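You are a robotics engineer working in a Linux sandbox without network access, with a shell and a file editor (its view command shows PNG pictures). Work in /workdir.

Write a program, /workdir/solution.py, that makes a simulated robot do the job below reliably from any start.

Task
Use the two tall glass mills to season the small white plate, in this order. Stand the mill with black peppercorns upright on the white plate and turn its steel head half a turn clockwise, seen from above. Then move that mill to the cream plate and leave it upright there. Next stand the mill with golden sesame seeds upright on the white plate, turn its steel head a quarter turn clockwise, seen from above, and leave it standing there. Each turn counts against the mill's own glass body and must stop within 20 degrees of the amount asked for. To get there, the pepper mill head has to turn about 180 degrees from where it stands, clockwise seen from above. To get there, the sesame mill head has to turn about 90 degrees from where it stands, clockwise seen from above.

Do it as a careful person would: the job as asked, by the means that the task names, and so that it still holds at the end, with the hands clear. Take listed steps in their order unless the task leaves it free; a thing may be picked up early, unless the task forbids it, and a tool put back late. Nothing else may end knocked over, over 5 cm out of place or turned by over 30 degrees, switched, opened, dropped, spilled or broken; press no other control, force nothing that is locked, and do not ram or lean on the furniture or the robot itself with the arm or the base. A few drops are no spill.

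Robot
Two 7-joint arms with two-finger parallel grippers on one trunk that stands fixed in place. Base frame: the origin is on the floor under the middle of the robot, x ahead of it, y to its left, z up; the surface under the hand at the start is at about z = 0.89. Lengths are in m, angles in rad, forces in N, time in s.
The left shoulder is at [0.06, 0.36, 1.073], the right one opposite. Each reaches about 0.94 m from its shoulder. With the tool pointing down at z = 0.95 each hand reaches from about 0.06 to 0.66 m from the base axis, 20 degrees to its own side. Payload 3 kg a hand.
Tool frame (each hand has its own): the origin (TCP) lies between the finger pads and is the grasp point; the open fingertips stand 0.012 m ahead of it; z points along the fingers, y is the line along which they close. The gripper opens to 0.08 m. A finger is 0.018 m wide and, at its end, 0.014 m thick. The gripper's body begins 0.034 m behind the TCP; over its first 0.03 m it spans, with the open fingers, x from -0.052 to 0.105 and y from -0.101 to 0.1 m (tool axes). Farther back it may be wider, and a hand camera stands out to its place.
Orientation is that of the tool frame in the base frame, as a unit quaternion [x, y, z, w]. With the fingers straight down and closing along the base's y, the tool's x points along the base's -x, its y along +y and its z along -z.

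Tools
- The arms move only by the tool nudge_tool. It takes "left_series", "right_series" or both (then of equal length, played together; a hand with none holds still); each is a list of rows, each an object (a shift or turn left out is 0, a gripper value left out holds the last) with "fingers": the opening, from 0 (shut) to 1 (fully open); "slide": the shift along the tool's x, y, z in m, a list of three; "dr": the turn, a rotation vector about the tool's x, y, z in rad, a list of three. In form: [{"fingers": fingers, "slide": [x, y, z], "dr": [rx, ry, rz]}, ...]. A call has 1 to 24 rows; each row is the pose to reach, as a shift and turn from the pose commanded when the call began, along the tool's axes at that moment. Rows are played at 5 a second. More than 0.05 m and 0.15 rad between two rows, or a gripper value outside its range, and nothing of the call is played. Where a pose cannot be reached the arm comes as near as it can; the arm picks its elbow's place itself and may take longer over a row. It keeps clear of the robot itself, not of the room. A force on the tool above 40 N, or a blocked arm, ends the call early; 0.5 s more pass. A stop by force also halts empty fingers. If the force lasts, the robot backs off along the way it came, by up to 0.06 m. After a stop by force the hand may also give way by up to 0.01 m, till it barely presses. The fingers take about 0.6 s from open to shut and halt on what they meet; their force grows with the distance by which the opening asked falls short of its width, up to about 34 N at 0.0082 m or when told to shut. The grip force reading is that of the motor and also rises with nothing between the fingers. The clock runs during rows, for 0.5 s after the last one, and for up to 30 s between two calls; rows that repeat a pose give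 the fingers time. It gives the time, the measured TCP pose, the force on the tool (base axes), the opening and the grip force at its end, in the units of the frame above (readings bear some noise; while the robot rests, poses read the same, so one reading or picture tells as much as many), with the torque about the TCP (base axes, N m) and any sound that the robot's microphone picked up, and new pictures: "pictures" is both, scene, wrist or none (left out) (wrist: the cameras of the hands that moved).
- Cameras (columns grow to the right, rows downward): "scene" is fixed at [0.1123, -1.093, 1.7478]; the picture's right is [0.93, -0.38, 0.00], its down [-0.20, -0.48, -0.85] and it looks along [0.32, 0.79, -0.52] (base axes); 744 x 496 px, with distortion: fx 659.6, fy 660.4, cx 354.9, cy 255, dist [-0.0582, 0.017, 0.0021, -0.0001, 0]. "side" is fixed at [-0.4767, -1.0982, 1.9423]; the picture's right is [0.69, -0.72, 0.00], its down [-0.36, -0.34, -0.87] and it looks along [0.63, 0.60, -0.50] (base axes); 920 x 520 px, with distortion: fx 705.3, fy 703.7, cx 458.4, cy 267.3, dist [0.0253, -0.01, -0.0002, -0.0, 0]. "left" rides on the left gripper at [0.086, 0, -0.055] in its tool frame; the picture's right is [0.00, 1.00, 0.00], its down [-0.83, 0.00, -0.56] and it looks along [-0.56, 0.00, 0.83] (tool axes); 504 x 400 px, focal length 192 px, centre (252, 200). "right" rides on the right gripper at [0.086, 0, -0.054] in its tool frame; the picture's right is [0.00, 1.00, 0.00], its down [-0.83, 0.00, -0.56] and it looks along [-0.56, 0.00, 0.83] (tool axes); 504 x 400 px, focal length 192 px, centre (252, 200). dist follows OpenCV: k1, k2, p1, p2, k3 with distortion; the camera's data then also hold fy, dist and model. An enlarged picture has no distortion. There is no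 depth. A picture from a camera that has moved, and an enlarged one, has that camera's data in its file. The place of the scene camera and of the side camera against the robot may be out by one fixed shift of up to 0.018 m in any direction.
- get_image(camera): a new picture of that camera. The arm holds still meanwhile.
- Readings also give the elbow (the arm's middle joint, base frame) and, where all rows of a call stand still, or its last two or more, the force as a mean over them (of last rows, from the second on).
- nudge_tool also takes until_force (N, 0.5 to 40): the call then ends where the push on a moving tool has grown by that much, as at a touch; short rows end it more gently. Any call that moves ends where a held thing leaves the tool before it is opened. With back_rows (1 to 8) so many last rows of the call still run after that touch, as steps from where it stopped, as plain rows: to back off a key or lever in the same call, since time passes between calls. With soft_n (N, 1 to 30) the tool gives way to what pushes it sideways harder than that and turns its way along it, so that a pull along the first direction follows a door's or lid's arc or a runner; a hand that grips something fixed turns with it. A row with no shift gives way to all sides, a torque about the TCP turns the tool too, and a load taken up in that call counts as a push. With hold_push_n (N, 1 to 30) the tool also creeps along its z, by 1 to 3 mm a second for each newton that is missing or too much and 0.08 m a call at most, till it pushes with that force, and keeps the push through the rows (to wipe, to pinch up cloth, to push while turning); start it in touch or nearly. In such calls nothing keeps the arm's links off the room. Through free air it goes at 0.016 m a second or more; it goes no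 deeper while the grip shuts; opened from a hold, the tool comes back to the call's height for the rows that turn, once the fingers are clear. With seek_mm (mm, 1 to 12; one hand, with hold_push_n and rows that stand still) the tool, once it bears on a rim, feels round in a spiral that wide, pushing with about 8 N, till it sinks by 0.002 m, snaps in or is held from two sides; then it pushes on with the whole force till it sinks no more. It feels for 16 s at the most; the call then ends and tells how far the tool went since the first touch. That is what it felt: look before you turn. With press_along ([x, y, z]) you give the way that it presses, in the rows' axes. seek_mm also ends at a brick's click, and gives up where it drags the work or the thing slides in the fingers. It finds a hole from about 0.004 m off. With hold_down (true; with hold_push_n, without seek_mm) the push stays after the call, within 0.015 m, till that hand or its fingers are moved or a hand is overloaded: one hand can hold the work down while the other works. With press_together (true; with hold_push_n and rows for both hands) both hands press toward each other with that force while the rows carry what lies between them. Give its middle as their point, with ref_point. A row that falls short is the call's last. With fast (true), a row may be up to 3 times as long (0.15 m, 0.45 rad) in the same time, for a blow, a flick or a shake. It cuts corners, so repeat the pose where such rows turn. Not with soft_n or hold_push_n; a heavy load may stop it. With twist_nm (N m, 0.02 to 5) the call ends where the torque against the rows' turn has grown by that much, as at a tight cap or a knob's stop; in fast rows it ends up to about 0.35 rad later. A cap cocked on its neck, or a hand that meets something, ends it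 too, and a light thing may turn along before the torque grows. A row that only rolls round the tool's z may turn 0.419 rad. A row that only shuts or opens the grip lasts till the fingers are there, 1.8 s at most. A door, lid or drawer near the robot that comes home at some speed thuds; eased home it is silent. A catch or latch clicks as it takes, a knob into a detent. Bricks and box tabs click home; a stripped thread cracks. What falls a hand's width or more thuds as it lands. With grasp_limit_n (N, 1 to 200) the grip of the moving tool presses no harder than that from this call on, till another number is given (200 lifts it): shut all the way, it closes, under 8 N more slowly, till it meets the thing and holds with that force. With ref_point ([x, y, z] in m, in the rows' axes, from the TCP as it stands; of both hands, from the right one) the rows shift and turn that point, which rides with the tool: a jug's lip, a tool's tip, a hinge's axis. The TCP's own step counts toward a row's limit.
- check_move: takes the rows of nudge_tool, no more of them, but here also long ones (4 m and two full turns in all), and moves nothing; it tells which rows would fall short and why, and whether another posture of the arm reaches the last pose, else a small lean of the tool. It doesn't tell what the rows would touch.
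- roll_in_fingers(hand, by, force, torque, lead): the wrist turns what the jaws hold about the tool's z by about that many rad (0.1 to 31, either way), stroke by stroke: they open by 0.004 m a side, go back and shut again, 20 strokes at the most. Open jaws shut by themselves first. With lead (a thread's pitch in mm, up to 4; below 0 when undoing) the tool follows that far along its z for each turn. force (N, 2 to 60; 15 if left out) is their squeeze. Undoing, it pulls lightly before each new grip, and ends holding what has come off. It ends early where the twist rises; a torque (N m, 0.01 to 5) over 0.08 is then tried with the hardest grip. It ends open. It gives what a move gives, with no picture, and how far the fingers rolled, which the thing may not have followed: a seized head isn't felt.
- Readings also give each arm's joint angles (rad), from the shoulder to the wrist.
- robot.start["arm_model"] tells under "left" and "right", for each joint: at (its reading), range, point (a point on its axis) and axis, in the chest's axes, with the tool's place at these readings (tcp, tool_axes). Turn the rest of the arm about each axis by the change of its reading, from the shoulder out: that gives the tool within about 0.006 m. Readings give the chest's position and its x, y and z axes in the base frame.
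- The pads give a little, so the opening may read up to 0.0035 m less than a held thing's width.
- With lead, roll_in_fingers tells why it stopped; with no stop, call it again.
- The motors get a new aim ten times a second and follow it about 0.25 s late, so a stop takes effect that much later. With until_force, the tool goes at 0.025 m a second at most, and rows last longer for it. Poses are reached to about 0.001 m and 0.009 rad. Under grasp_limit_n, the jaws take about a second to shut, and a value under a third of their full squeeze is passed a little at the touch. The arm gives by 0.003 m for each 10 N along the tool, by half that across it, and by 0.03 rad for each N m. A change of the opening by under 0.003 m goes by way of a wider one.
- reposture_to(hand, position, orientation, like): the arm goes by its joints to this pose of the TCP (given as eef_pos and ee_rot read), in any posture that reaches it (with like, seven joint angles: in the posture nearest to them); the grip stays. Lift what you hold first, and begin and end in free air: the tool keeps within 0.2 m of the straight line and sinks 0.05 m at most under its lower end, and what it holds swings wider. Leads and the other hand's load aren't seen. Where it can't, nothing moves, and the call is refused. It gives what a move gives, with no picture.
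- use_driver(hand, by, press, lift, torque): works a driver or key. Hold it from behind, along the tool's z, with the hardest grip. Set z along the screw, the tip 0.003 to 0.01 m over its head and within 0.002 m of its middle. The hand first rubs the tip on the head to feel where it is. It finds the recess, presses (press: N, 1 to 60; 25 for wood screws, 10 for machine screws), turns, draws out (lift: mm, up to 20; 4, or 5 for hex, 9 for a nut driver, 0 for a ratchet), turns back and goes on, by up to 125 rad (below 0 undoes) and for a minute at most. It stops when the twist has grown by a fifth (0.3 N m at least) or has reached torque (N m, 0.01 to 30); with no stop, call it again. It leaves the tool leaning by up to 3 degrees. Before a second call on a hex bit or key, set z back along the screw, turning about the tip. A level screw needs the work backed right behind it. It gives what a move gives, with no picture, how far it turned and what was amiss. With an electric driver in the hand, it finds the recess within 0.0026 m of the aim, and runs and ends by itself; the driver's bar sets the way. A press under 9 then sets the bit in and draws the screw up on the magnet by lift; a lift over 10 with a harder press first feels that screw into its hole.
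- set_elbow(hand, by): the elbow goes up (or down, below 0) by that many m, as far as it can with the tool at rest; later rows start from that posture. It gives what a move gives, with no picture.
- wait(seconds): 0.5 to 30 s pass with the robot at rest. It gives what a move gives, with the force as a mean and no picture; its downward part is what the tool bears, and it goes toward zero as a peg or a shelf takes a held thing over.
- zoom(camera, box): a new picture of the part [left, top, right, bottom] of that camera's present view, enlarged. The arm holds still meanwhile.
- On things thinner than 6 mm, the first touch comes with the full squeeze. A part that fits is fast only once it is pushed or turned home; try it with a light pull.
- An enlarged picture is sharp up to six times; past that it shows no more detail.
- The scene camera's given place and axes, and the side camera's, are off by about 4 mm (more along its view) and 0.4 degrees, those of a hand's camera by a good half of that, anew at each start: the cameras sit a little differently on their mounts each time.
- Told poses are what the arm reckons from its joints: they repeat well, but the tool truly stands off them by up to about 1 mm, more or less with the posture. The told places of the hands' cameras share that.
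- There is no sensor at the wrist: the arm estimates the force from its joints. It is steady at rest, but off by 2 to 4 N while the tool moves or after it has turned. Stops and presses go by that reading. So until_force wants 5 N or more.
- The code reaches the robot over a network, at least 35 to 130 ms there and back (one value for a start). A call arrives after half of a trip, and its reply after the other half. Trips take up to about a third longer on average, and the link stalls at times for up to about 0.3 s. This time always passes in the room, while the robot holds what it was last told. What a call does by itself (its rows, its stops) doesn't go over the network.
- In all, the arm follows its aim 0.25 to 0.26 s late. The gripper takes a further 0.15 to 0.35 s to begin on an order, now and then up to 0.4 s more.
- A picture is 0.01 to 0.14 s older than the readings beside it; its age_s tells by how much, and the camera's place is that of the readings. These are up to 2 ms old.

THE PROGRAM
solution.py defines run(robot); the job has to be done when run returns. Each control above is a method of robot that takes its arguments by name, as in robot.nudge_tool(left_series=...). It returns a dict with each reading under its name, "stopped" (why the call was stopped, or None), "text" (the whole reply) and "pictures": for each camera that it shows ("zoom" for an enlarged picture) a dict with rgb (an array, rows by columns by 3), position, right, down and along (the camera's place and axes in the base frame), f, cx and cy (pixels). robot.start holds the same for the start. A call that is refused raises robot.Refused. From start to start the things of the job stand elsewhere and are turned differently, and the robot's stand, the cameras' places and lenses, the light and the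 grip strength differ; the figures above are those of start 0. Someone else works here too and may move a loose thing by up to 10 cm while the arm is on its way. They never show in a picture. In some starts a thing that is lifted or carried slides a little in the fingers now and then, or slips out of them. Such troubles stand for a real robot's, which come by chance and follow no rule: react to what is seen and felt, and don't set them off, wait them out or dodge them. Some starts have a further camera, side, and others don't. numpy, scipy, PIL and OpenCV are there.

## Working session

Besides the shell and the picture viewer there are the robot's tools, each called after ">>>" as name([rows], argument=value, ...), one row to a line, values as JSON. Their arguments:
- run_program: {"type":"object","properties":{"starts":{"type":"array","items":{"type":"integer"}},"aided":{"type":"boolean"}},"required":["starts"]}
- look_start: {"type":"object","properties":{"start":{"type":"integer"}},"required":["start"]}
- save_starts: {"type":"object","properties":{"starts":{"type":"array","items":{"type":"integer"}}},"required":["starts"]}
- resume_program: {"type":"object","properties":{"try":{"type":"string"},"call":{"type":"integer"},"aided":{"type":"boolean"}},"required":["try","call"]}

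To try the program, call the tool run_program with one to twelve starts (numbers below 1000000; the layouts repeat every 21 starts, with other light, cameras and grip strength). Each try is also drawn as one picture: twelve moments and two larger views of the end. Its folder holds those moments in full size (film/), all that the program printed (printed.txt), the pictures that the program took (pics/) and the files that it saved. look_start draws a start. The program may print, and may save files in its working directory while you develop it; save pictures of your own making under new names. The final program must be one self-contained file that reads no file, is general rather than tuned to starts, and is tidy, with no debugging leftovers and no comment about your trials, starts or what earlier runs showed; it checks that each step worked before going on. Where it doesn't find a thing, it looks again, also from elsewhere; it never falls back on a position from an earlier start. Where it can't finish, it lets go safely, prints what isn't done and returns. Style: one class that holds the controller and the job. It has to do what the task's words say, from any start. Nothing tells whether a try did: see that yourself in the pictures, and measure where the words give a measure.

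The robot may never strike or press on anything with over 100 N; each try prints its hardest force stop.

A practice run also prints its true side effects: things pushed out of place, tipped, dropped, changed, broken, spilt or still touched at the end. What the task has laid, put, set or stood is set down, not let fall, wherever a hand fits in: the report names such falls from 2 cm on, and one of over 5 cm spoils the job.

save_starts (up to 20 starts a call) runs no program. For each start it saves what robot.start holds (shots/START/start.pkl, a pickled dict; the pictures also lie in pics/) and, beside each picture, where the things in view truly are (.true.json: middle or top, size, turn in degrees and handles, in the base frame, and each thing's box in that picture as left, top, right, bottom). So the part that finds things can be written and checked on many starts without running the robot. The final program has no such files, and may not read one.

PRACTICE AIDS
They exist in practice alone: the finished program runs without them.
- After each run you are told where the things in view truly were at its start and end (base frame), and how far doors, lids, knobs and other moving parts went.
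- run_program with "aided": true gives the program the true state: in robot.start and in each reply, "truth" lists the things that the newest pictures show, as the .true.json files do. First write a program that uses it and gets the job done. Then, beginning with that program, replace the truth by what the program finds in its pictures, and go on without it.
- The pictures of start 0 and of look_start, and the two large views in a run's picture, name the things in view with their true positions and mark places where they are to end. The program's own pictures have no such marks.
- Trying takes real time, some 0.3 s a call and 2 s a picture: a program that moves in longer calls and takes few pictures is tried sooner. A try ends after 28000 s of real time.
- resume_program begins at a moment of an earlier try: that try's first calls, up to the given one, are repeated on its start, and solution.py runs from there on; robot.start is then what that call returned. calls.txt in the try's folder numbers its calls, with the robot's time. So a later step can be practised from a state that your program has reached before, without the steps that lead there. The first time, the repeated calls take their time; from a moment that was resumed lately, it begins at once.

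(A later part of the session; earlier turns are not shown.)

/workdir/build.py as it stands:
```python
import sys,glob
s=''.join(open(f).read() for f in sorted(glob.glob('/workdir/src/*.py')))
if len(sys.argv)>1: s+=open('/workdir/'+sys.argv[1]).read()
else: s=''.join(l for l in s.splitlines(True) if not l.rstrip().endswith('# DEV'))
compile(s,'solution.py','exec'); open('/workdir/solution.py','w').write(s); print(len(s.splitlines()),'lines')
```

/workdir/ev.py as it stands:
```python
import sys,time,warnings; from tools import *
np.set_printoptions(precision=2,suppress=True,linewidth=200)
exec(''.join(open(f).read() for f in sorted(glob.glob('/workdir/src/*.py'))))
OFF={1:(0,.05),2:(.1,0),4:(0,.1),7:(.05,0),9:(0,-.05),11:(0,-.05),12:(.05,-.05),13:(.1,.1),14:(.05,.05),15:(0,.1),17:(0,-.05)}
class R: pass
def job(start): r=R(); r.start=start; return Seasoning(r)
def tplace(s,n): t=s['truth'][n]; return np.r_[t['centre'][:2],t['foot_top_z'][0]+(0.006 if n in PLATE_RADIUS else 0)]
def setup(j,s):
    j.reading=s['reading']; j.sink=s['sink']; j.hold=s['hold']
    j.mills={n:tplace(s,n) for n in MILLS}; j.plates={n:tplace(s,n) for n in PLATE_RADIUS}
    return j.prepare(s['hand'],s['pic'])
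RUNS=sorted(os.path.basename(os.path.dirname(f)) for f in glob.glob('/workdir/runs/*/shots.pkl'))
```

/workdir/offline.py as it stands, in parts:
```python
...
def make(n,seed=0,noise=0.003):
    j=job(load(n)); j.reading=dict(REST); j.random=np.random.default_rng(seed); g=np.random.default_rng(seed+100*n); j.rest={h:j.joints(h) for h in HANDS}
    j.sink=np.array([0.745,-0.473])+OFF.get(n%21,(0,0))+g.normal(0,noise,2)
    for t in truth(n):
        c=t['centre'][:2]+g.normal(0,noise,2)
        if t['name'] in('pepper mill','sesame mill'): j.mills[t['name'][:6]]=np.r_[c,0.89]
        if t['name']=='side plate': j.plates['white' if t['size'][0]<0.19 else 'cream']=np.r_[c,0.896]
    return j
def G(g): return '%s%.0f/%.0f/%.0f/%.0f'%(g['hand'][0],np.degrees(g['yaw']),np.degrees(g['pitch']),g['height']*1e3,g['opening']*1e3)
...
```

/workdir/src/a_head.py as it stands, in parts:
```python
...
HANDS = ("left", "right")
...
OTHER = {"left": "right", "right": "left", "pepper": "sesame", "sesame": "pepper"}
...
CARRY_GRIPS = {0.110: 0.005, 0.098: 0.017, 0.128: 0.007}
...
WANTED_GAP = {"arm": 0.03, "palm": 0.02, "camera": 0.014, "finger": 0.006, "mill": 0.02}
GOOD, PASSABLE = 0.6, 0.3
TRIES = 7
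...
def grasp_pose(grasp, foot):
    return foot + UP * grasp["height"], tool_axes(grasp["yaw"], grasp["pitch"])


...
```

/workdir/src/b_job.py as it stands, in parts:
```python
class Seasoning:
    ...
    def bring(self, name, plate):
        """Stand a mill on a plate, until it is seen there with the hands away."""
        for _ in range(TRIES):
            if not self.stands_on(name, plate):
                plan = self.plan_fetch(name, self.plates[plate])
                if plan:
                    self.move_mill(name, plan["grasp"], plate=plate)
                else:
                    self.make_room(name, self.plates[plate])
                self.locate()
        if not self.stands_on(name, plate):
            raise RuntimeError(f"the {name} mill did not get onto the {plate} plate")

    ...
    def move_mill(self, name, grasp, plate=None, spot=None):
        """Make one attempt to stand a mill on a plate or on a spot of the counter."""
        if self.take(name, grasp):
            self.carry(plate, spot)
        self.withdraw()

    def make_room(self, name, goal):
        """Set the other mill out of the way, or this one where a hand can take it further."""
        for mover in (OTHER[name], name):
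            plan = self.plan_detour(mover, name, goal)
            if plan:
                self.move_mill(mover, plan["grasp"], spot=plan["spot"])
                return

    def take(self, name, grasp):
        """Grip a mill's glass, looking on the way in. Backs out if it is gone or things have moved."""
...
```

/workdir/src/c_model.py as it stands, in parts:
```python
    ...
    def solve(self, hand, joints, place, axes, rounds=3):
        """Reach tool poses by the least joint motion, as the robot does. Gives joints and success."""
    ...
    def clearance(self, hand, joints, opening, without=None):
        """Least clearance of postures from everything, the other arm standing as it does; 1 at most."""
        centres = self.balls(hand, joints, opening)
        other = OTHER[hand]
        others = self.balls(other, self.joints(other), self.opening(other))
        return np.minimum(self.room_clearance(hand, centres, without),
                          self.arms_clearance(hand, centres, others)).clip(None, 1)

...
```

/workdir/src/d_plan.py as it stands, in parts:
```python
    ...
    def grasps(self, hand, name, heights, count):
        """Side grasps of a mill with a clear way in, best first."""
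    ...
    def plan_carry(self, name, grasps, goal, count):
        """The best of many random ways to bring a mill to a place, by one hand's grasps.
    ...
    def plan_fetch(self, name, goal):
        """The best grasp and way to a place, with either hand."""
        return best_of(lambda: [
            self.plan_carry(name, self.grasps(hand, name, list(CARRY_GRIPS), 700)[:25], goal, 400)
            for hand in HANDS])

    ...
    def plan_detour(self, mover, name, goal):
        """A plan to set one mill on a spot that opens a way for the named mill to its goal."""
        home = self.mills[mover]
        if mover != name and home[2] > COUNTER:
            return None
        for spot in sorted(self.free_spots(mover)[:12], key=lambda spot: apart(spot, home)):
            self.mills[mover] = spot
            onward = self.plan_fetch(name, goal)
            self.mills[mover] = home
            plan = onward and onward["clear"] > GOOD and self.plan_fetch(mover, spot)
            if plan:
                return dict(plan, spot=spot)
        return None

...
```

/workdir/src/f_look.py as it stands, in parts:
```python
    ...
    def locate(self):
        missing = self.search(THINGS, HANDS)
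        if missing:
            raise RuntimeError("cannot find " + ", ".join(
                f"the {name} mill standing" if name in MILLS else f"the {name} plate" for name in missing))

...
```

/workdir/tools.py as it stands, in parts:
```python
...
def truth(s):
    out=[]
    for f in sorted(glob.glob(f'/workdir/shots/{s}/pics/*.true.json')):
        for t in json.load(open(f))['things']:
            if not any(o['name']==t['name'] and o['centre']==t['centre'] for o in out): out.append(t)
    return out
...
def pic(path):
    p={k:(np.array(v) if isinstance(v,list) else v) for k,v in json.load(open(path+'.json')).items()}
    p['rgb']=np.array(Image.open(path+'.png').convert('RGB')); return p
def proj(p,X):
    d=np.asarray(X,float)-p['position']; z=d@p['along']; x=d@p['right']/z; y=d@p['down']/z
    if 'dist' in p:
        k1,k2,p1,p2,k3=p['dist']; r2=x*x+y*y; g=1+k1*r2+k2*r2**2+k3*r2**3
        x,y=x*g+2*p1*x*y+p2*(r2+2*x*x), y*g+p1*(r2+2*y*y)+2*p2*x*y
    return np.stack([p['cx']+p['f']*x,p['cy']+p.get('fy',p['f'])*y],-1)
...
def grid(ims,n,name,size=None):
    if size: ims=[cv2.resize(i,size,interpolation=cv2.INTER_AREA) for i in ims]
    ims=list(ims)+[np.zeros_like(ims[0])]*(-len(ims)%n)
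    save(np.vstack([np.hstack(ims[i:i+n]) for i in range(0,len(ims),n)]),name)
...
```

View /workdir/runs/011_start0/film.png

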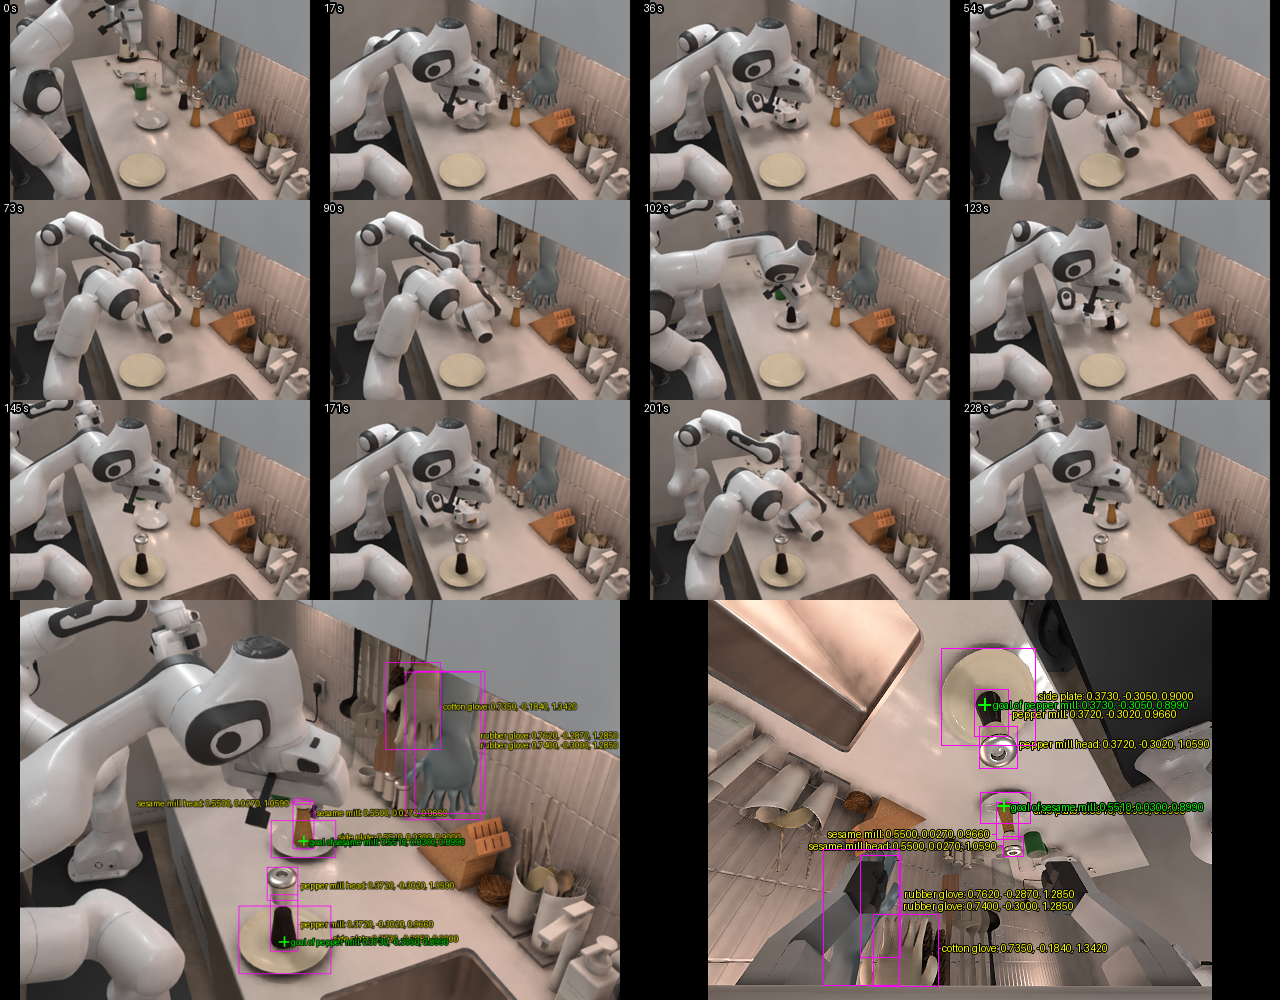

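```bash
cd /workdir && export OMP_NUM_THREADS=1 && cat > dbg1.py <<'EOF'
from offline import *
import ev
for n,name in ((1,'sesame'),(10,'pepper'),(18,'pepper')):
  for seed in range(3):
    j=make(n,seed)
    if name=='sesame': j.mills['pepper']=j.plates['cream']
    print(n,seed,'mill rel',(j.mills[name][:2]-j.sink)*1e3,'other',(j.mills[OTHER[name]][:2]-j.sink)*1e3,'white',(j.plates['white'][:2]-j.sink)*1e3)
    for h in HANDS:
        g=j.grasps(h,name,list(CARRY_GRIPS),2100)
        p=j.plan_carry(name,g[:25],j.plates['white'],1200)
        print('  ',h,len(g),[(G(x),round(float(x['clear']),2),round(x['joints'][3],2)) for x in g[:3]],p and round(float(p['clear']),2))
EOF
python dbg1.py
```

```text
1 0 mill rel [182.2 429.3] other [-128.29  141.44] white [-364.41  585.34]
   left 0 [] None
   right 0 [] None
1 1 mill rel [171.78 441.  ] other [-129.51  147.17] white [-363.56  590.21]
   left 17 [('l15/0/110/66', 0.45, np.float64(0.7)), ('l16/0/110/66', 0.43, np.float64(0.7)), ('l14/0/110/80', 0.35, np.float64(0.72))] 0.33
   right 0 [] None
1 2 mill rel [175.78 421.16] other [-141.7   138.85] white [-368.66  579.09]
   left 4 [('l7/0/110/66', 0.36, np.float64(0.69)), ('l7/6/98/66', 0.35, np.float64(0.63)), ('l8/3/110/54', 0.3, np.float64(0.67))] 0.36
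   right 0 [] None
10 0 mill rel [151.   492.37] other [148.95 414.23] white [-384.57  424.68]
   left 24 [('l-3/6/128/66', 0.44, np.float64(1.01)), ('l0/3/128/54', 0.43, np.float64(1.06)), ('l-5/6/128/66', 0.4, np.float64(1.04))] 0.44
   right 1 [('r-1/6/128/66', 0.31, np.float64(1.0))] None
10 1 mill rel [138.91 489.03] other [142.51 423.76] white [-393.36  426.31]
   left 0 [] None
   right 0 [] None
10 2 mill rel [148.64 490.14] other [141.74 424.1 ] white [-389.85  435.36]
   left 0 [] None
   right 0 [] None
18 0 mill rel [146.43 489.07] other [141.72 418.27] white [-40.52 530.37]
   left 5 [('l-7/6/128/54', 0.46, np.float64(1.01)), ('l-7/3/128/54', 0.36, np.float64(1.06)), ('l-8/3/128/54', 0.32, np.float64(1.05))] 0.46
   right 0 [] None
18 1 mill rel [145.75 489.45] other [146.19 420.61] white [-38.89 528.95]
   left 8 [('l-5/3/128/54', 0.42, np.float64(1.03)), ('l-5/6/128/54', 0.44, np.float64(0.93)), ('l-4/0/128/54', 0.38, np.float64(1.1))] 0.42
   right 2 [('r-5/0/128/54', 0.34, np.float64(1.0)), ('r-7/0/128/54', 0.3, np.float64(0.97))] None
18 2 mill rel [145.04 484.36] other [138.99 421.71] white [-42.94 530.25]
   left 0 [] None
   right 0 [] None
```

```bash
cd /workdir && python -c "
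from tools import *
ims=[]
for s in (1,10,18):
    p=pic(f'shots/{s}/pics/'+sorted(os.listdir(f'shots/{s}/pics'))[0][:3]+'_scene')
    t=[x for x in truth(s) if x['name']=='sesame mill'][0]
    u,v=proj(p,t['centre']).astype(int)
    im=np.pad(p['rgb'],((150,150),(150,150),(0,0)))[v+150-110:v+150+90,u+150-100:u+150+100]
    ims.append(cv2.resize(im,(500,500),interpolation=cv2.INTER_CUBIC))
grid(ims,3,'tight')
"
```

```text
(no output)
```

View /workdir/v/tight.png

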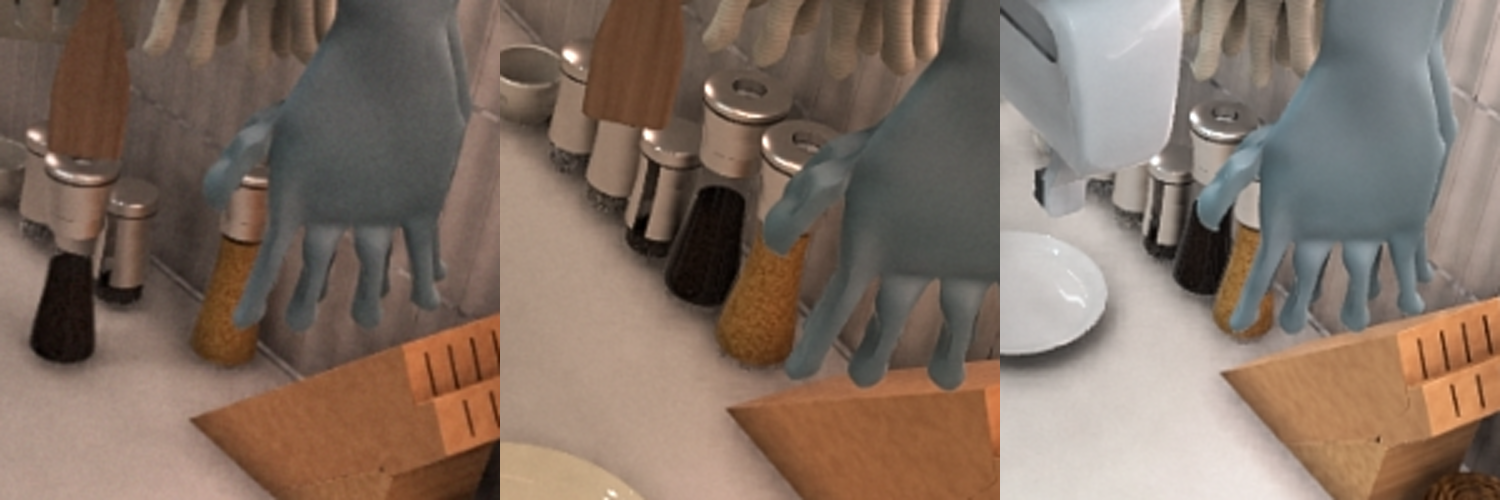

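```bash
cd /workdir && export OMP_NUM_THREADS=1 && cp -r src src_v1 && python - <<'EOF'
import re
def sub(f,a,b):
    s=open(f).read(); assert s.count(a)==1,(f,a,s.count(a)); open(f,'w').write(s.replace(a,b))
sub('src/a_head.py','GOOD, PASSABLE = 0.6, 0.3','GOOD, TIGHT, PASSABLE = 0.6, 0.25, 0.05')
sub('src/b_job.py','''                plan = self.plan_fetch(name, self.plates[plate])
                if plan:
                    self.move_mill(name, plan["grasp"], plate=plate)
                else:
                    self.make_room(name, self.plates[plate])
                self.locate()
''','''                plan = self.plan_fetch(name, self.plates[plate])
                hemmed_in = not plan or plan["clear"] < TIGHT
                if not (hemmed_in and self.make_room(name, self.plates[plate])) and plan:
                    self.move_mill(name, plan["grasp"], plate=plate)
                self.locate()
''')
sub('src/b_job.py','''        """Set the other mill out of the way, or this one where a hand can take it further."""
''','''        """Try to set the other mill out of the way, or this one where a hand can take it further."""
''')
sub('src/b_job.py','''                self.move_mill(mover, plan["grasp"], spot=plan["spot"])
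                return
''','''                self.move_mill(mover, plan["grasp"], spot=plan["spot"])
                return True
        return False
''')
sub('src/d_plan.py','''            if plan:
                return dict(plan, spot=spot)''','''            if plan and plan["clear"] > TIGHT:
                return dict(plan, spot=spot)''')
EOF
cat > dbg1.py <<'EOF'
from offline import *
def one(a):
    n,name,seed=a
    j=make(n,seed); t=make(n,seed,0)
    if name=='sesame': j.mills['pepper']=t.mills['pepper']=j.plates['cream']
    t0=time.time(); p=j.plan_fetch(name,j.plates['white'])
    if not p: return n,name,seed,'NONE'
    g=p['grasp']; pl,ax=grasp_pose(g,t.mills[name]); q,ok=t.solve(g['hand'],g['joints'][None],pl[None],ax[None],10)
    return n,name,seed,G(g),round(float(p['clear']),2),'true',round(float(t.clearance(g['hand'],q,g['opening'],name)[0]),2),bool(ok[0]),round(q[0,3].item(),2),'%.0fs'%(time.time()-t0)
if __name__=='__main__':
    for o in Pool(2).imap(one,[(n,name,s) for n,name in ((1,'sesame'),(10,'pepper'),(18,'pepper'),(8,'pepper')) for s in range(5)]): print(*o)
EOF
python dbg1.py
```

```text
1 sesame 0 l11/-3/110/80 0.14 true 0.36 True 0.76 1s
1 sesame 1 l15/0/110/66 0.45 true 0.38 True 0.65 2s
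1 sesame 2 l7/-3/110/66 0.29 true 0.07 True 0.78 3s
1 sesame 3 l14/-3/110/80 0.3 true 0.25 True 0.68 3s
1 sesame 4 l10/-3/110/80 0.25 true 0.33 True 0.72 2s
10 pepper 0 l-3/6/128/66 0.46 true -0.75 True 1.06 3s
10 pepper 1 r-12/3/128/54 0.32 true 0.23 True 0.94 4s
10 pepper 2 r-19/6/128/54 0.19 true 0.19 True 0.82 2s
10 pepper 3 l-2/0/128/54 0.52 true 0.0 True 1.06 4s
10 pepper 4 l-5/6/128/54 0.55 true 0.33 True 1.06 3s
18 pepper 0 l-7/6/128/54 0.46 true 0.52 True 1.04 2s
18 pepper 1 l-6/6/128/54 0.53 true 0.51 True 1.09 2s
18 pepper 2 r-25/6/128/54 0.13 true 0.19 False 0.59 1s
18 pepper 3 l-2/3/128/54 0.95 true 0.07 True 1.11 2s
18 pepper 4 r-11/0/128/54 0.32 true 0.14 True 0.93 2s
8 pepper 0 NONE
8 pepper 1 NONE
8 pepper 2 NONE
8 pepper 3 NONE
8 pepper 4 NONE
```

```bash
cd /workdir && python build.py dev_log.py
```

```text
1204 lines
```

>>> run_program(starts=[106,115,123,113,107,108,109,111], aided=true)

```text
start 106: the program ran to its end; ended at 283 s after 198 calls; force stops 0; side effects: none; picture: runs/012_start106/film.png
truly, at the start (base frame, m): pepper mill middle [0.793, 0.069, 0.959], turned 42.0 degrees; side plate middle [0.38, 0.16, 0.9], turned 110.0 degrees; pepper mill head middle [0.793, 0.069, 1.053], turned to 0.0 degrees (shut 0.0, open 360.0); side plate middle [0.611, -0.284, 0.9], turned -22.0 degrees; sesame mill middle [0.917, 0.009, 0.959], turned 152.0 degrees; sesame mill head middle [0.917, 0.009, 1.053], turned to 0.0 degrees (shut 0.0, open 360.0); ladle middle [0.743, 0.186, 1.326], turned -38.0 degrees; serving spoon middle [0.746, 0.149, 1.323], turned -38.0 degrees; cotton glove middle [0.735, -0.134, 1.342], its own corners [[0.681, -0.084, 1.339], [0.697, -0.115, 1.267], [0.772, -0.176, 1.265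], [0.761, -0.147, 1.436]], 22% lying open; narrow turner middle [0.744, 0.101, 1.327], turned -38.0 degrees; cotton glove loop middle [0.744, -0.132, 1.447], turned -91.0 degrees; rubber glove middle [0.74, -0.25, 1.285], its own corners [[0.672, -0.211, 1.217], [0.675, -0.23, 1.226], [0.799, -0.284, 1.149], [0.775, -0.258, 1.449]], 15% lying open; cotton glove middle [0.767, -0.13, 1.342], its own corners [[0.73, -0.088, 1.265], [0.741, -0.117, 1.436], [0.821, -0.18, 1.339], [0.805, -0.149, 1.267]], 23% lying open; palm scrubber middle [0.736, -0.032, 1.36], turned -150.0 degrees; rubber glove middle [0.762, -0.237, 1.285], its own corners [[0.696, -0.194, 1.217], [0.727, -0.229, 1.448], [0.826, -0.262, 1.149], [0.805, -0.244, 1.234]], 16% lying open; wide turner middle [0.746, 0.056, 1.32], turned -38.0 degrees
truly, at the end (base frame, m): pepper mill middle [0.605, -0.285, 0.966], turned 20.0 degrees; side plate middle [0.38, 0.16, 0.9], turned 110.0 degrees; pepper mill head middle [0.605, -0.285, 1.059], turned to -179.6 degrees (shut 0.0, open 360.0); side plate middle [0.611, -0.284, 0.9], turned -22.0 degrees; sesame mill middle [0.378, 0.158, 0.966], turned 156.0 degrees; sesame mill head middle [0.378, 0.158, 1.059], turned to -89.9 degrees (shut 0.0, open 360.0); rubber glove middle [0.74, -0.25, 1.285], its own corners [[0.672, -0.211, 1.217], [0.675, -0.23, 1.226], [0.799, -0.284, 1.149], [0.775, -0.258, 1.449]], 15% lying open; mug middle [0.58, 0.37, 0.937], turned 110.0 degrees; rubber glove middle [0.762, -0.237, 1.285], its own corners [[0.696, -0.194, 1.217], [0.727, -0.229, 1.448], [0.826, -0.262, 1.149], [0.805, -0.244, 1.234]], 16% lying open
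truly, parts that move: pepper mill head turns from 0 (shut) to 360 (open) degrees: 0 at the start, -179.6 to 0 on the way, -179.6 at the end; sesame mill head turns from 0 (shut) to 360 (open) degrees: 0 at the start, -89.9 to 0 on the way, -89.9 at the end; filter tap lever turns from 0 (shut) to 35 (open) degrees: -0 at the start, -0 to -0 on the way, -0 at the end; small tongs arm turns from 0 (shut) to 3 (open) degrees: -0 at the start, -0 to -0 on the way, -0 at the end; long tongs arm turns from 0 (shut) to 4 (open) degrees: -0 at the start, -0 to -0 on the way, -0 at the end; hand soap pump slides from 0 (shut) to 16 (open) mm: -0 at the start, -0 to -0 on the way, -0 at the end
Done: turned the pepper mill by 180 and the sesame mill by 90 degrees.
calls 198 shots 68 events ['102 make_room', '102 plan_detour fail']

start 115: the program ran to its end; ended at 373 s after 232 calls; force stops 0; side effects: none; picture: runs/012_start115/film.png
truly, at the start (base frame, m): pepper mill middle [0.89, 0.012, 0.959], turned -90.0 degrees; side plate middle [0.359, -0.046, 0.9], turned -84.0 degrees; pepper mill head middle [0.89, 0.012, 1.053], turned to 0.0 degrees (shut 0.0, open 360.0); side plate middle [0.622, -0.19, 0.9], turned 145.0 degrees; sesame mill middle [0.89, -0.056, 0.959], turned -90.0 degrees; sesame mill head middle [0.89, -0.056, 1.053], turned to -0.0 degrees (shut 0.0, open 360.0); cotton glove middle [0.735, -0.184, 1.342], its own corners [[0.681, -0.134, 1.339], [0.697, -0.165, 1.267], [0.772, -0.226, 1.265], [0.761, -0.197, 1.436]], 22% lying open; rubber glove middle [0.74, -0.299, 1.285], its own corners [[0.672, -0.261, 1.217], [0.675, -0.28, 1.226], [0.799, -0.334, 1.149], [0.775, -0.307, 1.449]], 15% lying open; rubber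 glove middle [0.762, -0.286, 1.285], its own corners [[0.696, -0.244, 1.217], [0.727, -0.279, 1.448], [0.826, -0.311, 1.149], [0.805, -0.293, 1.234]], 16% lying open; cotton glove middle [0.767, -0.18, 1.342], its own corners [[0.73, -0.138, 1.265], [0.741, -0.167, 1.436], [0.821, -0.23, 1.339], [0.805, -0.199, 1.267]], 23% lying open; palm scrubber middle [0.754, -0.113, 1.352], turned -150.0 degrees; palm scrubber middle [0.736, -0.082, 1.36], turned -150.0 degrees; ladle middle [0.743, 0.136, 1.326], turned -38.0 degrees; serving spoon middle [0.746, 0.099, 1.323], turned -38.0 degrees; wooden spatula middle [0.745, -0.045, 1.285], turned -38.0 degrees; narrow turner middle [0.744, 0.051, 1.327], turned -38.0 degrees
truly, at the end (base frame, m): pepper mill middle [0.622, -0.186, 0.966], turned -90.0 degrees; side plate middle [0.359, -0.046, 0.9], turned -84.0 degrees; pepper mill head middle [0.622, -0.186, 1.059], turned to -179.7 degrees (shut 0.0, open 360.0); side plate middle [0.622, -0.19, 0.9], turned 145.0 degrees; sesame mill middle [0.357, -0.045, 0.966], turned -78.0 degrees; sesame mill head middle [0.357, -0.045, 1.059], turned to -89.6 degrees (shut 0.0, open 360.0); rubber glove middle [0.74, -0.299, 1.285], its own corners [[0.672, -0.261, 1.217], [0.675, -0.28, 1.226], [0.799, -0.334, 1.149], [0.775, -0.307, 1.449]], 15% lying open; rubber glove middle [0.762, -0.286, 1.285], its own corners [[0.696, -0.244, 1.217], [0.727, -0.279, 1.448], [0.826, -0.311, 1.149], [0.805, -0.293, 1.234]], 16% lying open; cotton glove middle [0.735, -0.184, 1.342], its own corners [[0.681, -0.134, 1.339], [0.697, -0.165, 1.267], [0.772, -0.226, 1.265], [0.761, -0.197, 1.436]], 22% lying open
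truly, parts that move: pepper mill head turns from 0 (shut) to 360 (open) degrees: 0 at the start, -179.7 to 0 on the way, -179.7 at the end; sesame mill head turns from 0 (shut) to 360 (open) degrees: -0 at the start, -89.6 to -0 on the way, -89.6 at the end; room light switch turns from -5 (shut) to 5 (open) degrees: 5 at the start, 5 to 5 on the way, 5 at the end; downlight switch turns from -5 (shut) to 5 (open) degrees: 5 at the start, 5 to 5 on the way, 5 at the end
Done: turned the pepper mill by 180 and the sesame mill by 89 degrees.
calls 232 shots 77 events ['14 take fail', '19 make_room', '19 plan_fetch fail', '19 plan_fetch fail', '19 plan_fetch fail', '19 plan_fetch fail', '19 plan_fetch fail', '19 plan_fetch fail', '19 plan_fetch fail', '19 plan_fetch fail', '19 plan_fetch fail', '19 plan_fetch fail', '19 plan_detour fail', '24 take fail']

start 123: the program ran to its end; ended at 169 s after 99 calls; force stops 0; side effects: none; picture: runs/012_start123/film.png
truly, at the start (base frame, m): pepper mill middle [0.89, 0.012, 0.959], turned -90.0 degrees; side plate middle [0.707, 0.057, 0.9], turned 91.0 degrees; pepper mill head middle [0.89, 0.012, 1.053], turned to 0.0 degrees (shut 0.0, open 360.0); side plate middle [0.436, -0.321, 0.9], turned 90.0 degrees; sesame mill middle [0.89, -0.056, 0.959], turned -90.0 degrees; sesame mill head middle [0.89, -0.056, 1.053], turned to -0.0 degrees (shut 0.0, open 360.0); ladle middle [0.743, 0.136, 1.326], turned -38.0 degrees; serving spoon middle [0.746, 0.099, 1.323], turned -38.0 degrees; narrow turner middle [0.744, 0.051, 1.327], turned -38.0 degrees; wide turner middle [0.746, 0.006, 1.32], turned -38.0 degrees; cotton glove middle [0.735, -0.184, 1.342], its own corners [[0.681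, -0.134, 1.339], [0.697, -0.165, 1.267], [0.772, -0.226, 1.265], [0.761, -0.197, 1.436]], 22% lying open; wooden spatula middle [0.745, -0.045, 1.285], turned -38.0 degrees; rubber glove middle [0.74, -0.299, 1.285], its own corners [[0.672, -0.261, 1.217], [0.675, -0.28, 1.226], [0.799, -0.334, 1.149], [0.775, -0.307, 1.449]], 15% lying open; palm scrubber middle [0.736, -0.082, 1.36], turned -150.0 degrees; cotton glove middle [0.767, -0.18, 1.342], its own corners [[0.73, -0.138, 1.265], [0.741, -0.167, 1.436], [0.821, -0.23, 1.339], [0.805, -0.199, 1.267]], 23% lying open; palm scrubber middle [0.754, -0.113, 1.352], turned -150.0 degrees
truly, at the end (base frame, m): pepper mill middle [0.89, 0.012, 0.959], turned -90.0 degrees; side plate middle [0.707, 0.057, 0.9], turned 91.0 degrees; pepper mill head middle [0.89, 0.012, 1.053], turned to 0.0 degrees (shut 0.0, open 360.0); side plate middle [0.436, -0.321, 0.9], turned 90.0 degrees; sesame mill middle [0.89, -0.056, 0.959], turned -90.0 degrees; sesame mill head middle [0.89, -0.056, 1.053], turned to -0.0 degrees (shut 0.0, open 360.0); rubber glove middle [0.74, -0.299, 1.285], its own corners [[0.672, -0.261, 1.217], [0.675, -0.28, 1.226], [0.799, -0.334, 1.149], [0.775, -0.307, 1.449]], 15% lying open; rubber glove middle [0.762, -0.286, 1.285], its own corners [[0.696, -0.244, 1.217], [0.727, -0.279, 1.448], [0.826, -0.311, 1.149], [0.805, -0.293, 1.234]], 16% lying open; cotton glove middle [0.735, -0.184, 1.342], its own corners [[0.681, -0.134, 1.339], [0.697, -0.165, 1.267], [0.772, -0.226, 1.265], [0.761, -0.197, 1.436]], 22% lying open
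truly, parts that move: pepper mill head turns from 0 (shut) to 360 (open) degrees: 0 at the start, 0 to 0 on the way, 0 at the end; sesame mill head turns from 0 (shut) to 360 (open) degrees: -0 at the start, -0 to -0 on the way, -0 at the end; room light switch turns from -5 (shut) to 5 (open) degrees: 5 at the start, 5 to 5 on the way, 5 at the end; downlight switch turns from -5 (shut) to 5 (open) degrees: 5 at the start, 5 to 5 on the way, 5 at the end; kitchen scale tare button slides from 0 (shut) to 2 (open) mm: -0 at the start, -0 to -0 on the way, -0 at the end
Stopped: the pepper mill did not get onto the white plate
Not done: stand the pepper mill on the white plate; turn the pepper mill's head half a turn; stand the pepper mill on the cream plate; stand the sesame mill on the white plate; turn the sesame mill's head a quarter turn; leave the pepper mill on the cream plate; leave the sesame mill on the white plate
calls 99 shots 38 events ['8 make_room', '8 plan_fetch fail', '8 plan_fetch fail', '8 plan_fetch fail', '8 plan_detour fail', '14 take fail', '30 take fail', '42 take fail', '58 take fail', '70 take fail', '82 take fail', '94 take fail', '99 give_up']

start 113: the program ran to its end; ended at 220 s after 22 calls; force stops 0; side effects: none; picture: runs/012_start113/film.png
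truly, at the start (base frame, m): pepper mill middle [0.843, -0.048, 0.959], turned -177.0 degrees; side plate middle [0.424, 0.088, 0.9], turned -30.0 degrees; pepper mill head middle [0.843, -0.048, 1.053], turned to 0.0 degrees (shut 0.0, open 360.0); side plate middle [0.384, -0.176, 0.9], turned 179.0 degrees; sesame mill middle [0.744, -0.084, 0.959], turned 7.0 degrees; sesame mill head middle [0.744, -0.084, 1.053], turned to 0.0 degrees (shut 0.0, open 360.0); ladle middle [0.743, 0.136, 1.326], turned -38.0 degrees; serving spoon middle [0.746, 0.099, 1.323], turned -38.0 degrees; narrow turner middle [0.744, 0.051, 1.327], turned -38.0 degrees; wide turner middle [0.746, 0.006, 1.32], turned -38.0 degrees; cotton glove middle [0.735, -0.184, 1.342], its own corners [[0.681, -0.134, 1.339], [0.697, -0.165, 1.267], [0.772, -0.226, 1.265], [0.761, -0.197, 1.436]], 22% lying open; wooden spatula middle [0.745, -0.045, 1.285], turned -38.0 degrees; palm scrubber middle [0.736, -0.082, 1.36], turned -150.0 degrees; rubber glove middle [0.74, -0.299, 1.285], its own corners [[0.672, -0.261, 1.217], [0.675, -0.28, 1.226], [0.799, -0.334, 1.149], [0.775, -0.307, 1.449]], 15% lying open; cotton glove middle [0.767, -0.18, 1.342], its own corners [[0.73, -0.138, 1.265], [0.741, -0.167, 1.436], [0.821, -0.23, 1.339], [0.805, -0.199, 1.267]], 23% lying open; palm scrubber middle [0.754, -0.113, 1.352], turned -150.0 degrees
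truly, at the end (base frame, m): pepper mill middle [0.843, -0.048, 0.959], turned -177.0 degrees; side plate middle [0.424, 0.088, 0.9], turned -30.0 degrees; pepper mill head middle [0.843, -0.048, 1.053], turned to 0.0 degrees (shut 0.0, open 360.0); side plate middle [0.384, -0.176, 0.9], turned 179.0 degrees; sesame mill middle [0.744, -0.084, 0.959], turned 7.0 degrees; sesame mill head middle [0.744, -0.084, 1.053], turned to 0.0 degrees (shut 0.0, open 360.0); rubber glove middle [0.74, -0.299, 1.285], its own corners [[0.672, -0.261, 1.217], [0.675, -0.28, 1.226], [0.799, -0.334, 1.149], [0.775, -0.307, 1.449]], 15% lying open; rubber glove middle [0.762, -0.286, 1.285], its own corners [[0.696, -0.244, 1.217], [0.727, -0.279, 1.448], [0.826, -0.311, 1.149], [0.805, -0.293, 1.234]], 16% lying open; cotton glove middle [0.735, -0.184, 1.342], its own corners [[0.681, -0.134, 1.339], [0.697, -0.165, 1.267], [0.772, -0.226, 1.265], [0.761, -0.197, 1.436]], 22% lying open
truly, parts that move: pepper mill head turns from 0 (shut) to 360 (open) degrees: 0 at the start, 0 to 0 on the way, 0 at the end; sesame mill head turns from 0 (shut) to 360 (open) degrees: 0 at the start, 0 to 0 on the way, 0 at the end
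Stopped: the pepper mill did not get onto the white plate
Not done: stand the pepper mill on the white plate; turn the pepper mill's head half a turn; stand the pepper mill on the cream plate; stand the sesame mill on the white plate; turn the sesame mill's head a quarter turn; leave the pepper mill on the cream plate; leave the sesame mill on the white plate
calls 22 shots 20 events ['8 plan_fetch fail', '8 make_room', '8 plan_fetch fail', '8 plan_fetch fail', '8 plan_detour fail', '8 plan_fetch fail', '8 plan_fetch fail', '8 plan_fetch fail', '8 plan_fetch fail', '8 plan_fetch fail', '8 plan_fetch fail', '8 plan_fetch fail', '8 plan_fetch fail', '8 plan_fetch fail']

start 107: the program ran to its end; ended at 252 s after 170 calls; force stops 0; side effects: none; picture: runs/012_start107/film.png
truly, at the start (base frame, m): pepper mill middle [0.827, 0.035, 0.959], turned -160.0 degrees; side plate middle [0.47, 0.125, 0.9], turned -80.0 degrees; pepper mill head middle [0.827, 0.035, 1.053], turned to 0.0 degrees (shut 0.0, open 360.0); side plate middle [0.664, -0.185, 0.9], turned 46.0 degrees; sesame mill middle [0.865, -0.087, 0.959], turned 92.0 degrees; sesame mill head middle [0.865, -0.087, 1.053], turned to 0.0 degrees (shut 0.0, open 360.0); ladle middle [0.843, 0.136, 1.326], turned -38.0 degrees; serving spoon middle [0.846, 0.099, 1.323], turned -38.0 degrees; narrow turner middle [0.844, 0.051, 1.327], turned -38.0 degrees; cotton glove middle [0.835, -0.184, 1.342], its own corners [[0.781, -0.134, 1.339], [0.797, -0.165, 1.267], [0.872, -0.226, 1.265], [0.861, -0.197, 1.436]], 22% lying open; wide turner middle [0.846, 0.006, 1.32], turned -38.0 degrees; cotton glove loop middle [0.844, -0.182, 1.447], turned -91.0 degrees; rubber glove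 loop middle [0.844, -0.293, 1.46], turned -91.0 degrees; palm scrubber middle [0.836, -0.082, 1.36], turned -150.0 degrees; cotton glove loop middle [0.858, -0.182, 1.447], turned -91.0 degrees; wooden spatula middle [0.845, -0.045, 1.285], turned -38.0 degrees
truly, at the end (base frame, m): pepper mill middle [0.668, -0.181, 0.966], turned -160.0 degrees; side plate middle [0.47, 0.125, 0.9], turned -80.0 degrees; pepper mill head middle [0.668, -0.181, 1.059], turned to -179.4 degrees (shut 0.0, open 360.0); side plate middle [0.664, -0.185, 0.9], turned 46.0 degrees; sesame mill middle [0.467, 0.124, 0.966], turned 117.0 degrees; sesame mill head middle [0.467, 0.124, 1.059], turned to -90.1 degrees (shut 0.0, open 360.0)
truly, parts that move: pepper mill head turns from 0 (shut) to 360 (open) degrees: 0 at the start, -179.4 to 0.1 on the way, -179.4 at the end; sesame mill head turns from 0 (shut) to 360 (open) degrees: 0 at the start, -90.1 to 0 on the way, -90.1 at the end; small tongs arm turns from 0 (shut) to 3 (open) degrees: -0 at the start, -0 to -0 on the way, -0 at the end; room light switch turns from -5 (shut) to 5 (open) degrees: 5 at the start, 5 to 5 on the way, 5 at the end; cutlery drawer slides from 0 (shut) to 420 (open) mm: 0 at the start, 0 to 0 on the way, 0 at the end
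Done: turned the pepper mill by 180 and the sesame mill by 90 degrees.
calls 170 shots 58 events []

start 108: the program ran to its end; ended at 254 s after 177 calls; force stops 0; side effects: none; picture: runs/012_start108/film.png
truly, at the start (base frame, m): pepper mill middle [0.704, 0.121, 0.959], turned 156.0 degrees; side plate middle [0.526, 0.02, 0.9], turned -75.0 degrees; pepper mill head middle [0.704, 0.121, 1.053], turned to 0.0 degrees (shut 0.0, open 360.0); side plate middle [0.601, -0.253, 0.9], turned 180.0 degrees; sesame mill middle [0.782, -0.042, 0.959], turned -167.0 degrees; sesame mill head middle [0.782, -0.042, 1.053], turned to 0.0 degrees (shut 0.0, open 360.0); ladle middle [0.743, 0.136, 1.326], turned -38.0 degrees; serving spoon middle [0.746, 0.099, 1.323], turned -38.0 degrees; cotton glove middle [0.735, -0.184, 1.342], its own corners [[0.681, -0.134, 1.339], [0.697, -0.165, 1.267], [0.772, -0.226, 1.265], [0.761, -0.197, 1.436]], 22% lying open; narrow turner middle [0.744, 0.051, 1.327], turned -38.0 degrees; cotton glove loop middle [0.744, -0.182, 1.447], turned -91.0 degrees; cotton glove loop middle [0.758, -0.182, 1.447], turned -91.0 degrees; palm scrubber middle [0.736, -0.082, 1.36], turned -150.0 degrees; palm scrubber middle [0.754, -0.113, 1.352], turned -150.0 degrees; cotton glove middle [0.767, -0.18, 1.342], its own corners [[0.73, -0.138, 1.265], [0.741, -0.167, 1.436], [0.821, -0.23, 1.339], [0.805, -0.199, 1.267]], 23% lying open; rubber glove middle [0.74, -0.299, 1.285], its own corners [[0.672, -0.261, 1.217], [0.675, -0.28, 1.226], [0.799, -0.334, 1.149], [0.775, -0.307, 1.449]], 15% lying open
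truly, at the end (base frame, m): pepper mill middle [0.6, -0.251, 0.966], turned 155.0 degrees; side plate middle [0.526, 0.02, 0.9], turned -75.0 degrees; pepper mill head middle [0.6, -0.251, 1.059], turned to -180.0 degrees (shut 0.0, open 360.0); side plate middle [0.601, -0.253, 0.9], turned 180.0 degrees; sesame mill middle [0.518, 0.008, 0.966], turned 175.0 degrees; sesame mill head middle [0.518, 0.008, 1.059], turned to -90.0 degrees (shut 0.0, open 360.0); rubber glove middle [0.74, -0.299, 1.285], its own corners [[0.672, -0.261, 1.217], [0.675, -0.28, 1.226], [0.799, -0.334, 1.149], [0.775, -0.307, 1.449]], 15% lying open; rubber glove middle [0.762, -0.286, 1.285], its own corners [[0.696, -0.244, 1.217], [0.727, -0.279, 1.448], [0.826, -0.311, 1.149], [0.805, -0.293, 1.234]], 16% lying open; cotton glove middle [0.735, -0.184, 1.342], its own corners [[0.681, -0.134, 1.339], [0.697, -0.165, 1.267], [0.772, -0.226, 1.265], [0.761, -0.197, 1.436]], 22% lying open
truly, parts that move: pepper mill head turns from 0 (shut) to 360 (open) degrees: 0 at the start, -180 to 0 on the way, -180 at the end; sesame mill head turns from 0 (shut) to 360 (open) degrees: 0 at the start, -90 to 0 on the way, -90 at the end; kitchen scale tare button slides from 0 (shut) to 2 (open) mm: -0 at the start, -0 to -0 on the way, -0 at the end; small tongs arm turns from 0 (shut) to 3 (open) degrees: -0 at the start, -0 to -0 on the way, -0 at the end
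Done: turned the pepper mill by 180 and the sesame mill by 90 degrees.
calls 177 shots 58 events []

start 109: the program ran to its end; ended at 266 s after 193 calls; force stops 0; side effects: none; picture: runs/012_start109/film.png
truly, at the start (base frame, m): pepper mill middle [0.784, 0.108, 0.959], turned -154.0 degrees; side plate middle [0.528, 0.078, 0.9], turned -69.0 degrees; pepper mill head middle [0.784, 0.108, 1.053], turned to 0.0 degrees (shut 0.0, open 360.0); side plate middle [0.627, -0.229, 0.9], turned 145.0 degrees; sesame mill middle [0.89, 0.044, 0.959], turned -90.0 degrees; sesame mill head middle [0.89, 0.044, 1.053], turned to -0.0 degrees (shut 0.0, open 360.0); rubber glove middle [0.74, -0.199, 1.285], its own corners [[0.672, -0.161, 1.217], [0.675, -0.18, 1.226], [0.799, -0.234, 1.149], [0.775, -0.207, 1.449]], 15% lying open; cotton glove middle [0.735, -0.084, 1.342], its own corners [[0.681, -0.034, 1.339], [0.697, -0.065, 1.267], [0.772, -0.126, 1.265], [0.761, -0.097, 1.436]], 22% lying open; rubber glove middle [0.762, -0.186, 1.285], its own corners [[0.696, -0.144, 1.217], [0.727, -0.179, 1.448], [0.826, -0.211, 1.149], [0.805, -0.193, 1.234]], 16% lying open; cotton glove middle [0.767, -0.08, 1.342], its own corners [[0.73, -0.038, 1.265], [0.741, -0.067, 1.436], [0.821, -0.13, 1.339], [0.805, -0.099, 1.267]], 23% lying open; palm scrubber middle [0.754, -0.013, 1.352], turned -150.0 degrees; palm scrubber middle [0.736, 0.018, 1.36], turned -150.0 degrees; serving spoon middle [0.746, 0.199, 1.323], turned -38.0 degrees; ladle middle [0.743, 0.236, 1.326], turned -38.0 degrees; narrow turner middle [0.744, 0.151, 1.327], turned -38.0 degrees; wide turner middle [0.746, 0.106, 1.32], turned -38.0 degrees
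truly, at the end (base frame, m): pepper mill middle [0.63, -0.229, 0.966], turned -154.0 degrees; side plate middle [0.528, 0.078, 0.9], turned -69.0 degrees; pepper mill head middle [0.63, -0.229, 1.059], turned to -178.9 degrees (shut 0.0, open 360.0); side plate middle [0.627, -0.229, 0.9], turned 144.0 degrees; sesame mill middle [0.529, 0.077, 0.966], turned -84.0 degrees; sesame mill head middle [0.529, 0.077, 1.059], turned to -90.0 degrees (shut 0.0, open 360.0); ladle middle [0.743, 0.236, 1.326], turned -38.0 degrees; rubber glove middle [0.739, -0.199, 1.285], its own corners [[0.67, -0.159, 1.218], [0.673, -0.178, 1.227], [0.795, -0.234, 1.148], [0.775, -0.208, 1.449]], 15% lying open; mug middle [0.58, 0.42, 0.937], turned 110.0 degrees; serving spoon middle [0.746, 0.199, 1.323], turned -38.0 degrees
truly, parts that move: pepper mill head turns from 0 (shut) to 360 (open) degrees: 0 at the start, -179.3 to 0.1 on the way, -178.9 at the end; sesame mill head turns from 0 (shut) to 360 (open) degrees: -0 at the start, -90 to -0 on the way, -90 at the end; filter tap lever turns from 0 (shut) to 35 (open) degrees: -0 at the start, -0 to -0 on the way, -0 at the end; hand soap pump slides from 0 (shut) to 16 (open) mm: -0 at the start, -0 to -0 on the way, -0 at the end; small tongs arm turns from 0 (shut) to 3 (open) degrees: -0 at the start, -0 to -0 on the way, -0 at the end; long tongs arm turns from 0 (shut) to 4 (open) degrees: -0 at the start, -0 to -0 on the way, -0 at the end; tap spout turns from 0 (shut) to 60 (open) degrees: 0 at the start, 0 to 0 on the way, 0 at the end
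Done: turned the pepper mill by 180 and the sesame mill by 90 degrees.
calls 193 shots 65 events ['13 take fail', '55 travel fail', '55 take fail']

start 111: the program ran to its end; ended at 233 s after 159 calls; force stops 0; side effects: none; picture: runs/012_start111/film.png
truly, at the start (base frame, m): pepper mill middle [0.789, 0.043, 0.959], turned 83.0 degrees; side plate middle [0.475, 0.099, 0.9], turned 161.0 degrees; pepper mill head middle [0.789, 0.043, 1.053], turned to 0.0 degrees (shut 0.0, open 360.0); side plate middle [0.516, -0.356, 0.9], turned -152.0 degrees; sesame mill middle [0.751, -0.082, 0.959], turned -142.0 degrees; sesame mill head middle [0.751, -0.082, 1.053], turned to 0.0 degrees (shut 0.0, open 360.0); cotton glove middle [0.735, -0.184, 1.342], its own corners [[0.681, -0.134, 1.339], [0.697, -0.165, 1.267], [0.772, -0.226, 1.265], [0.761, -0.197, 1.436]], 22% lying open; rubber glove middle [0.74, -0.299, 1.285], its own corners [[0.672, -0.261, 1.217], [0.675, -0.28, 1.226], [0.799, -0.334, 1.149], [0.775, -0.307, 1.449]], 15% lying open; rubber glove middle [0.762, -0.286, 1.285], its own corners [[0.696, -0.244, 1.217], [0.727, -0.279, 1.448], [0.826, -0.311, 1.149], [0.805, -0.293, 1.234]], 16% lying open; cotton glove middle [0.767, -0.18, 1.342], its own corners [[0.73, -0.138, 1.265], [0.741, -0.167, 1.436], [0.821, -0.23, 1.339], [0.805, -0.199, 1.267]], 23% lying open; cotton glove loop middle [0.744, -0.182, 1.447], turned -91.0 degrees; palm scrubber middle [0.754, -0.113, 1.352], turned -150.0 degrees; palm scrubber middle [0.736, -0.082, 1.36], turned -150.0 degrees; rubber glove loop middle [0.744, -0.293, 1.46], turned -91.0 degrees; cotton glove loop middle [0.758, -0.182, 1.447], turned -91.0 degrees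; rubber glove loop middle [0.758, -0.293, 1.46], turned -91.0 degrees
truly, at the end (base frame, m): pepper mill middle [0.517, -0.354, 0.966], turned 83.0 degrees; side plate middle [0.475, 0.099, 0.9], turned 161.0 degrees; pepper mill head middle [0.517, -0.354, 1.059], turned to -179.5 degrees (shut 0.0, open 360.0); side plate middle [0.516, -0.356, 0.9], turned -152.0 degrees; sesame mill middle [0.472, 0.097, 0.966], turned -142.0 degrees; sesame mill head middle [0.472, 0.097, 1.059], turned to -89.3 degrees (shut 0.0, open 360.0); rubber glove middle [0.74, -0.299, 1.285], its own corners [[0.672, -0.261, 1.217], [0.675, -0.28, 1.226], [0.799, -0.334, 1.149], [0.775, -0.307, 1.449]], 15% lying open; rubber glove middle [0.762, -0.286, 1.285], its own corners [[0.696, -0.244, 1.217], [0.727, -0.279, 1.448], [0.826, -0.311, 1.149], [0.805, -0.293, 1.234]], 16% lying open; rubber glove loop middle [0.744, -0.293, 1.46], turned -91.0 degrees; cotton glove middle [0.735, -0.184, 1.342], its own corners [[0.681, -0.134, 1.339], [0.697, -0.165, 1.267], [0.772, -0.226, 1.265], [0.761, -0.197, 1.436]], 22% lying open; rubber glove loop middle [0.758, -0.293, 1.46], turned -91.0 degrees
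truly, parts that move: pepper mill head turns from 0 (shut) to 360 (open) degrees: 0 at the start, -179.5 to 0 on the way, -179.5 at the end; sesame mill head turns from 0 (shut) to 360 (open) degrees: 0 at the start, -89.3 to 0.3 on the way, -89.3 at the end; cutlery drawer slides from 0 (shut) to 420 (open) mm: 0 at the start, 0 to 0 on the way, 0 at the end; small tongs arm turns from 0 (shut) to 3 (open) degrees: -0 at the start, -0 to -0 on the way, -0 at the end
Done: turned the pepper mill by 180 and the sesame mill by 90 degrees.
calls 159 shots 53 events []
```

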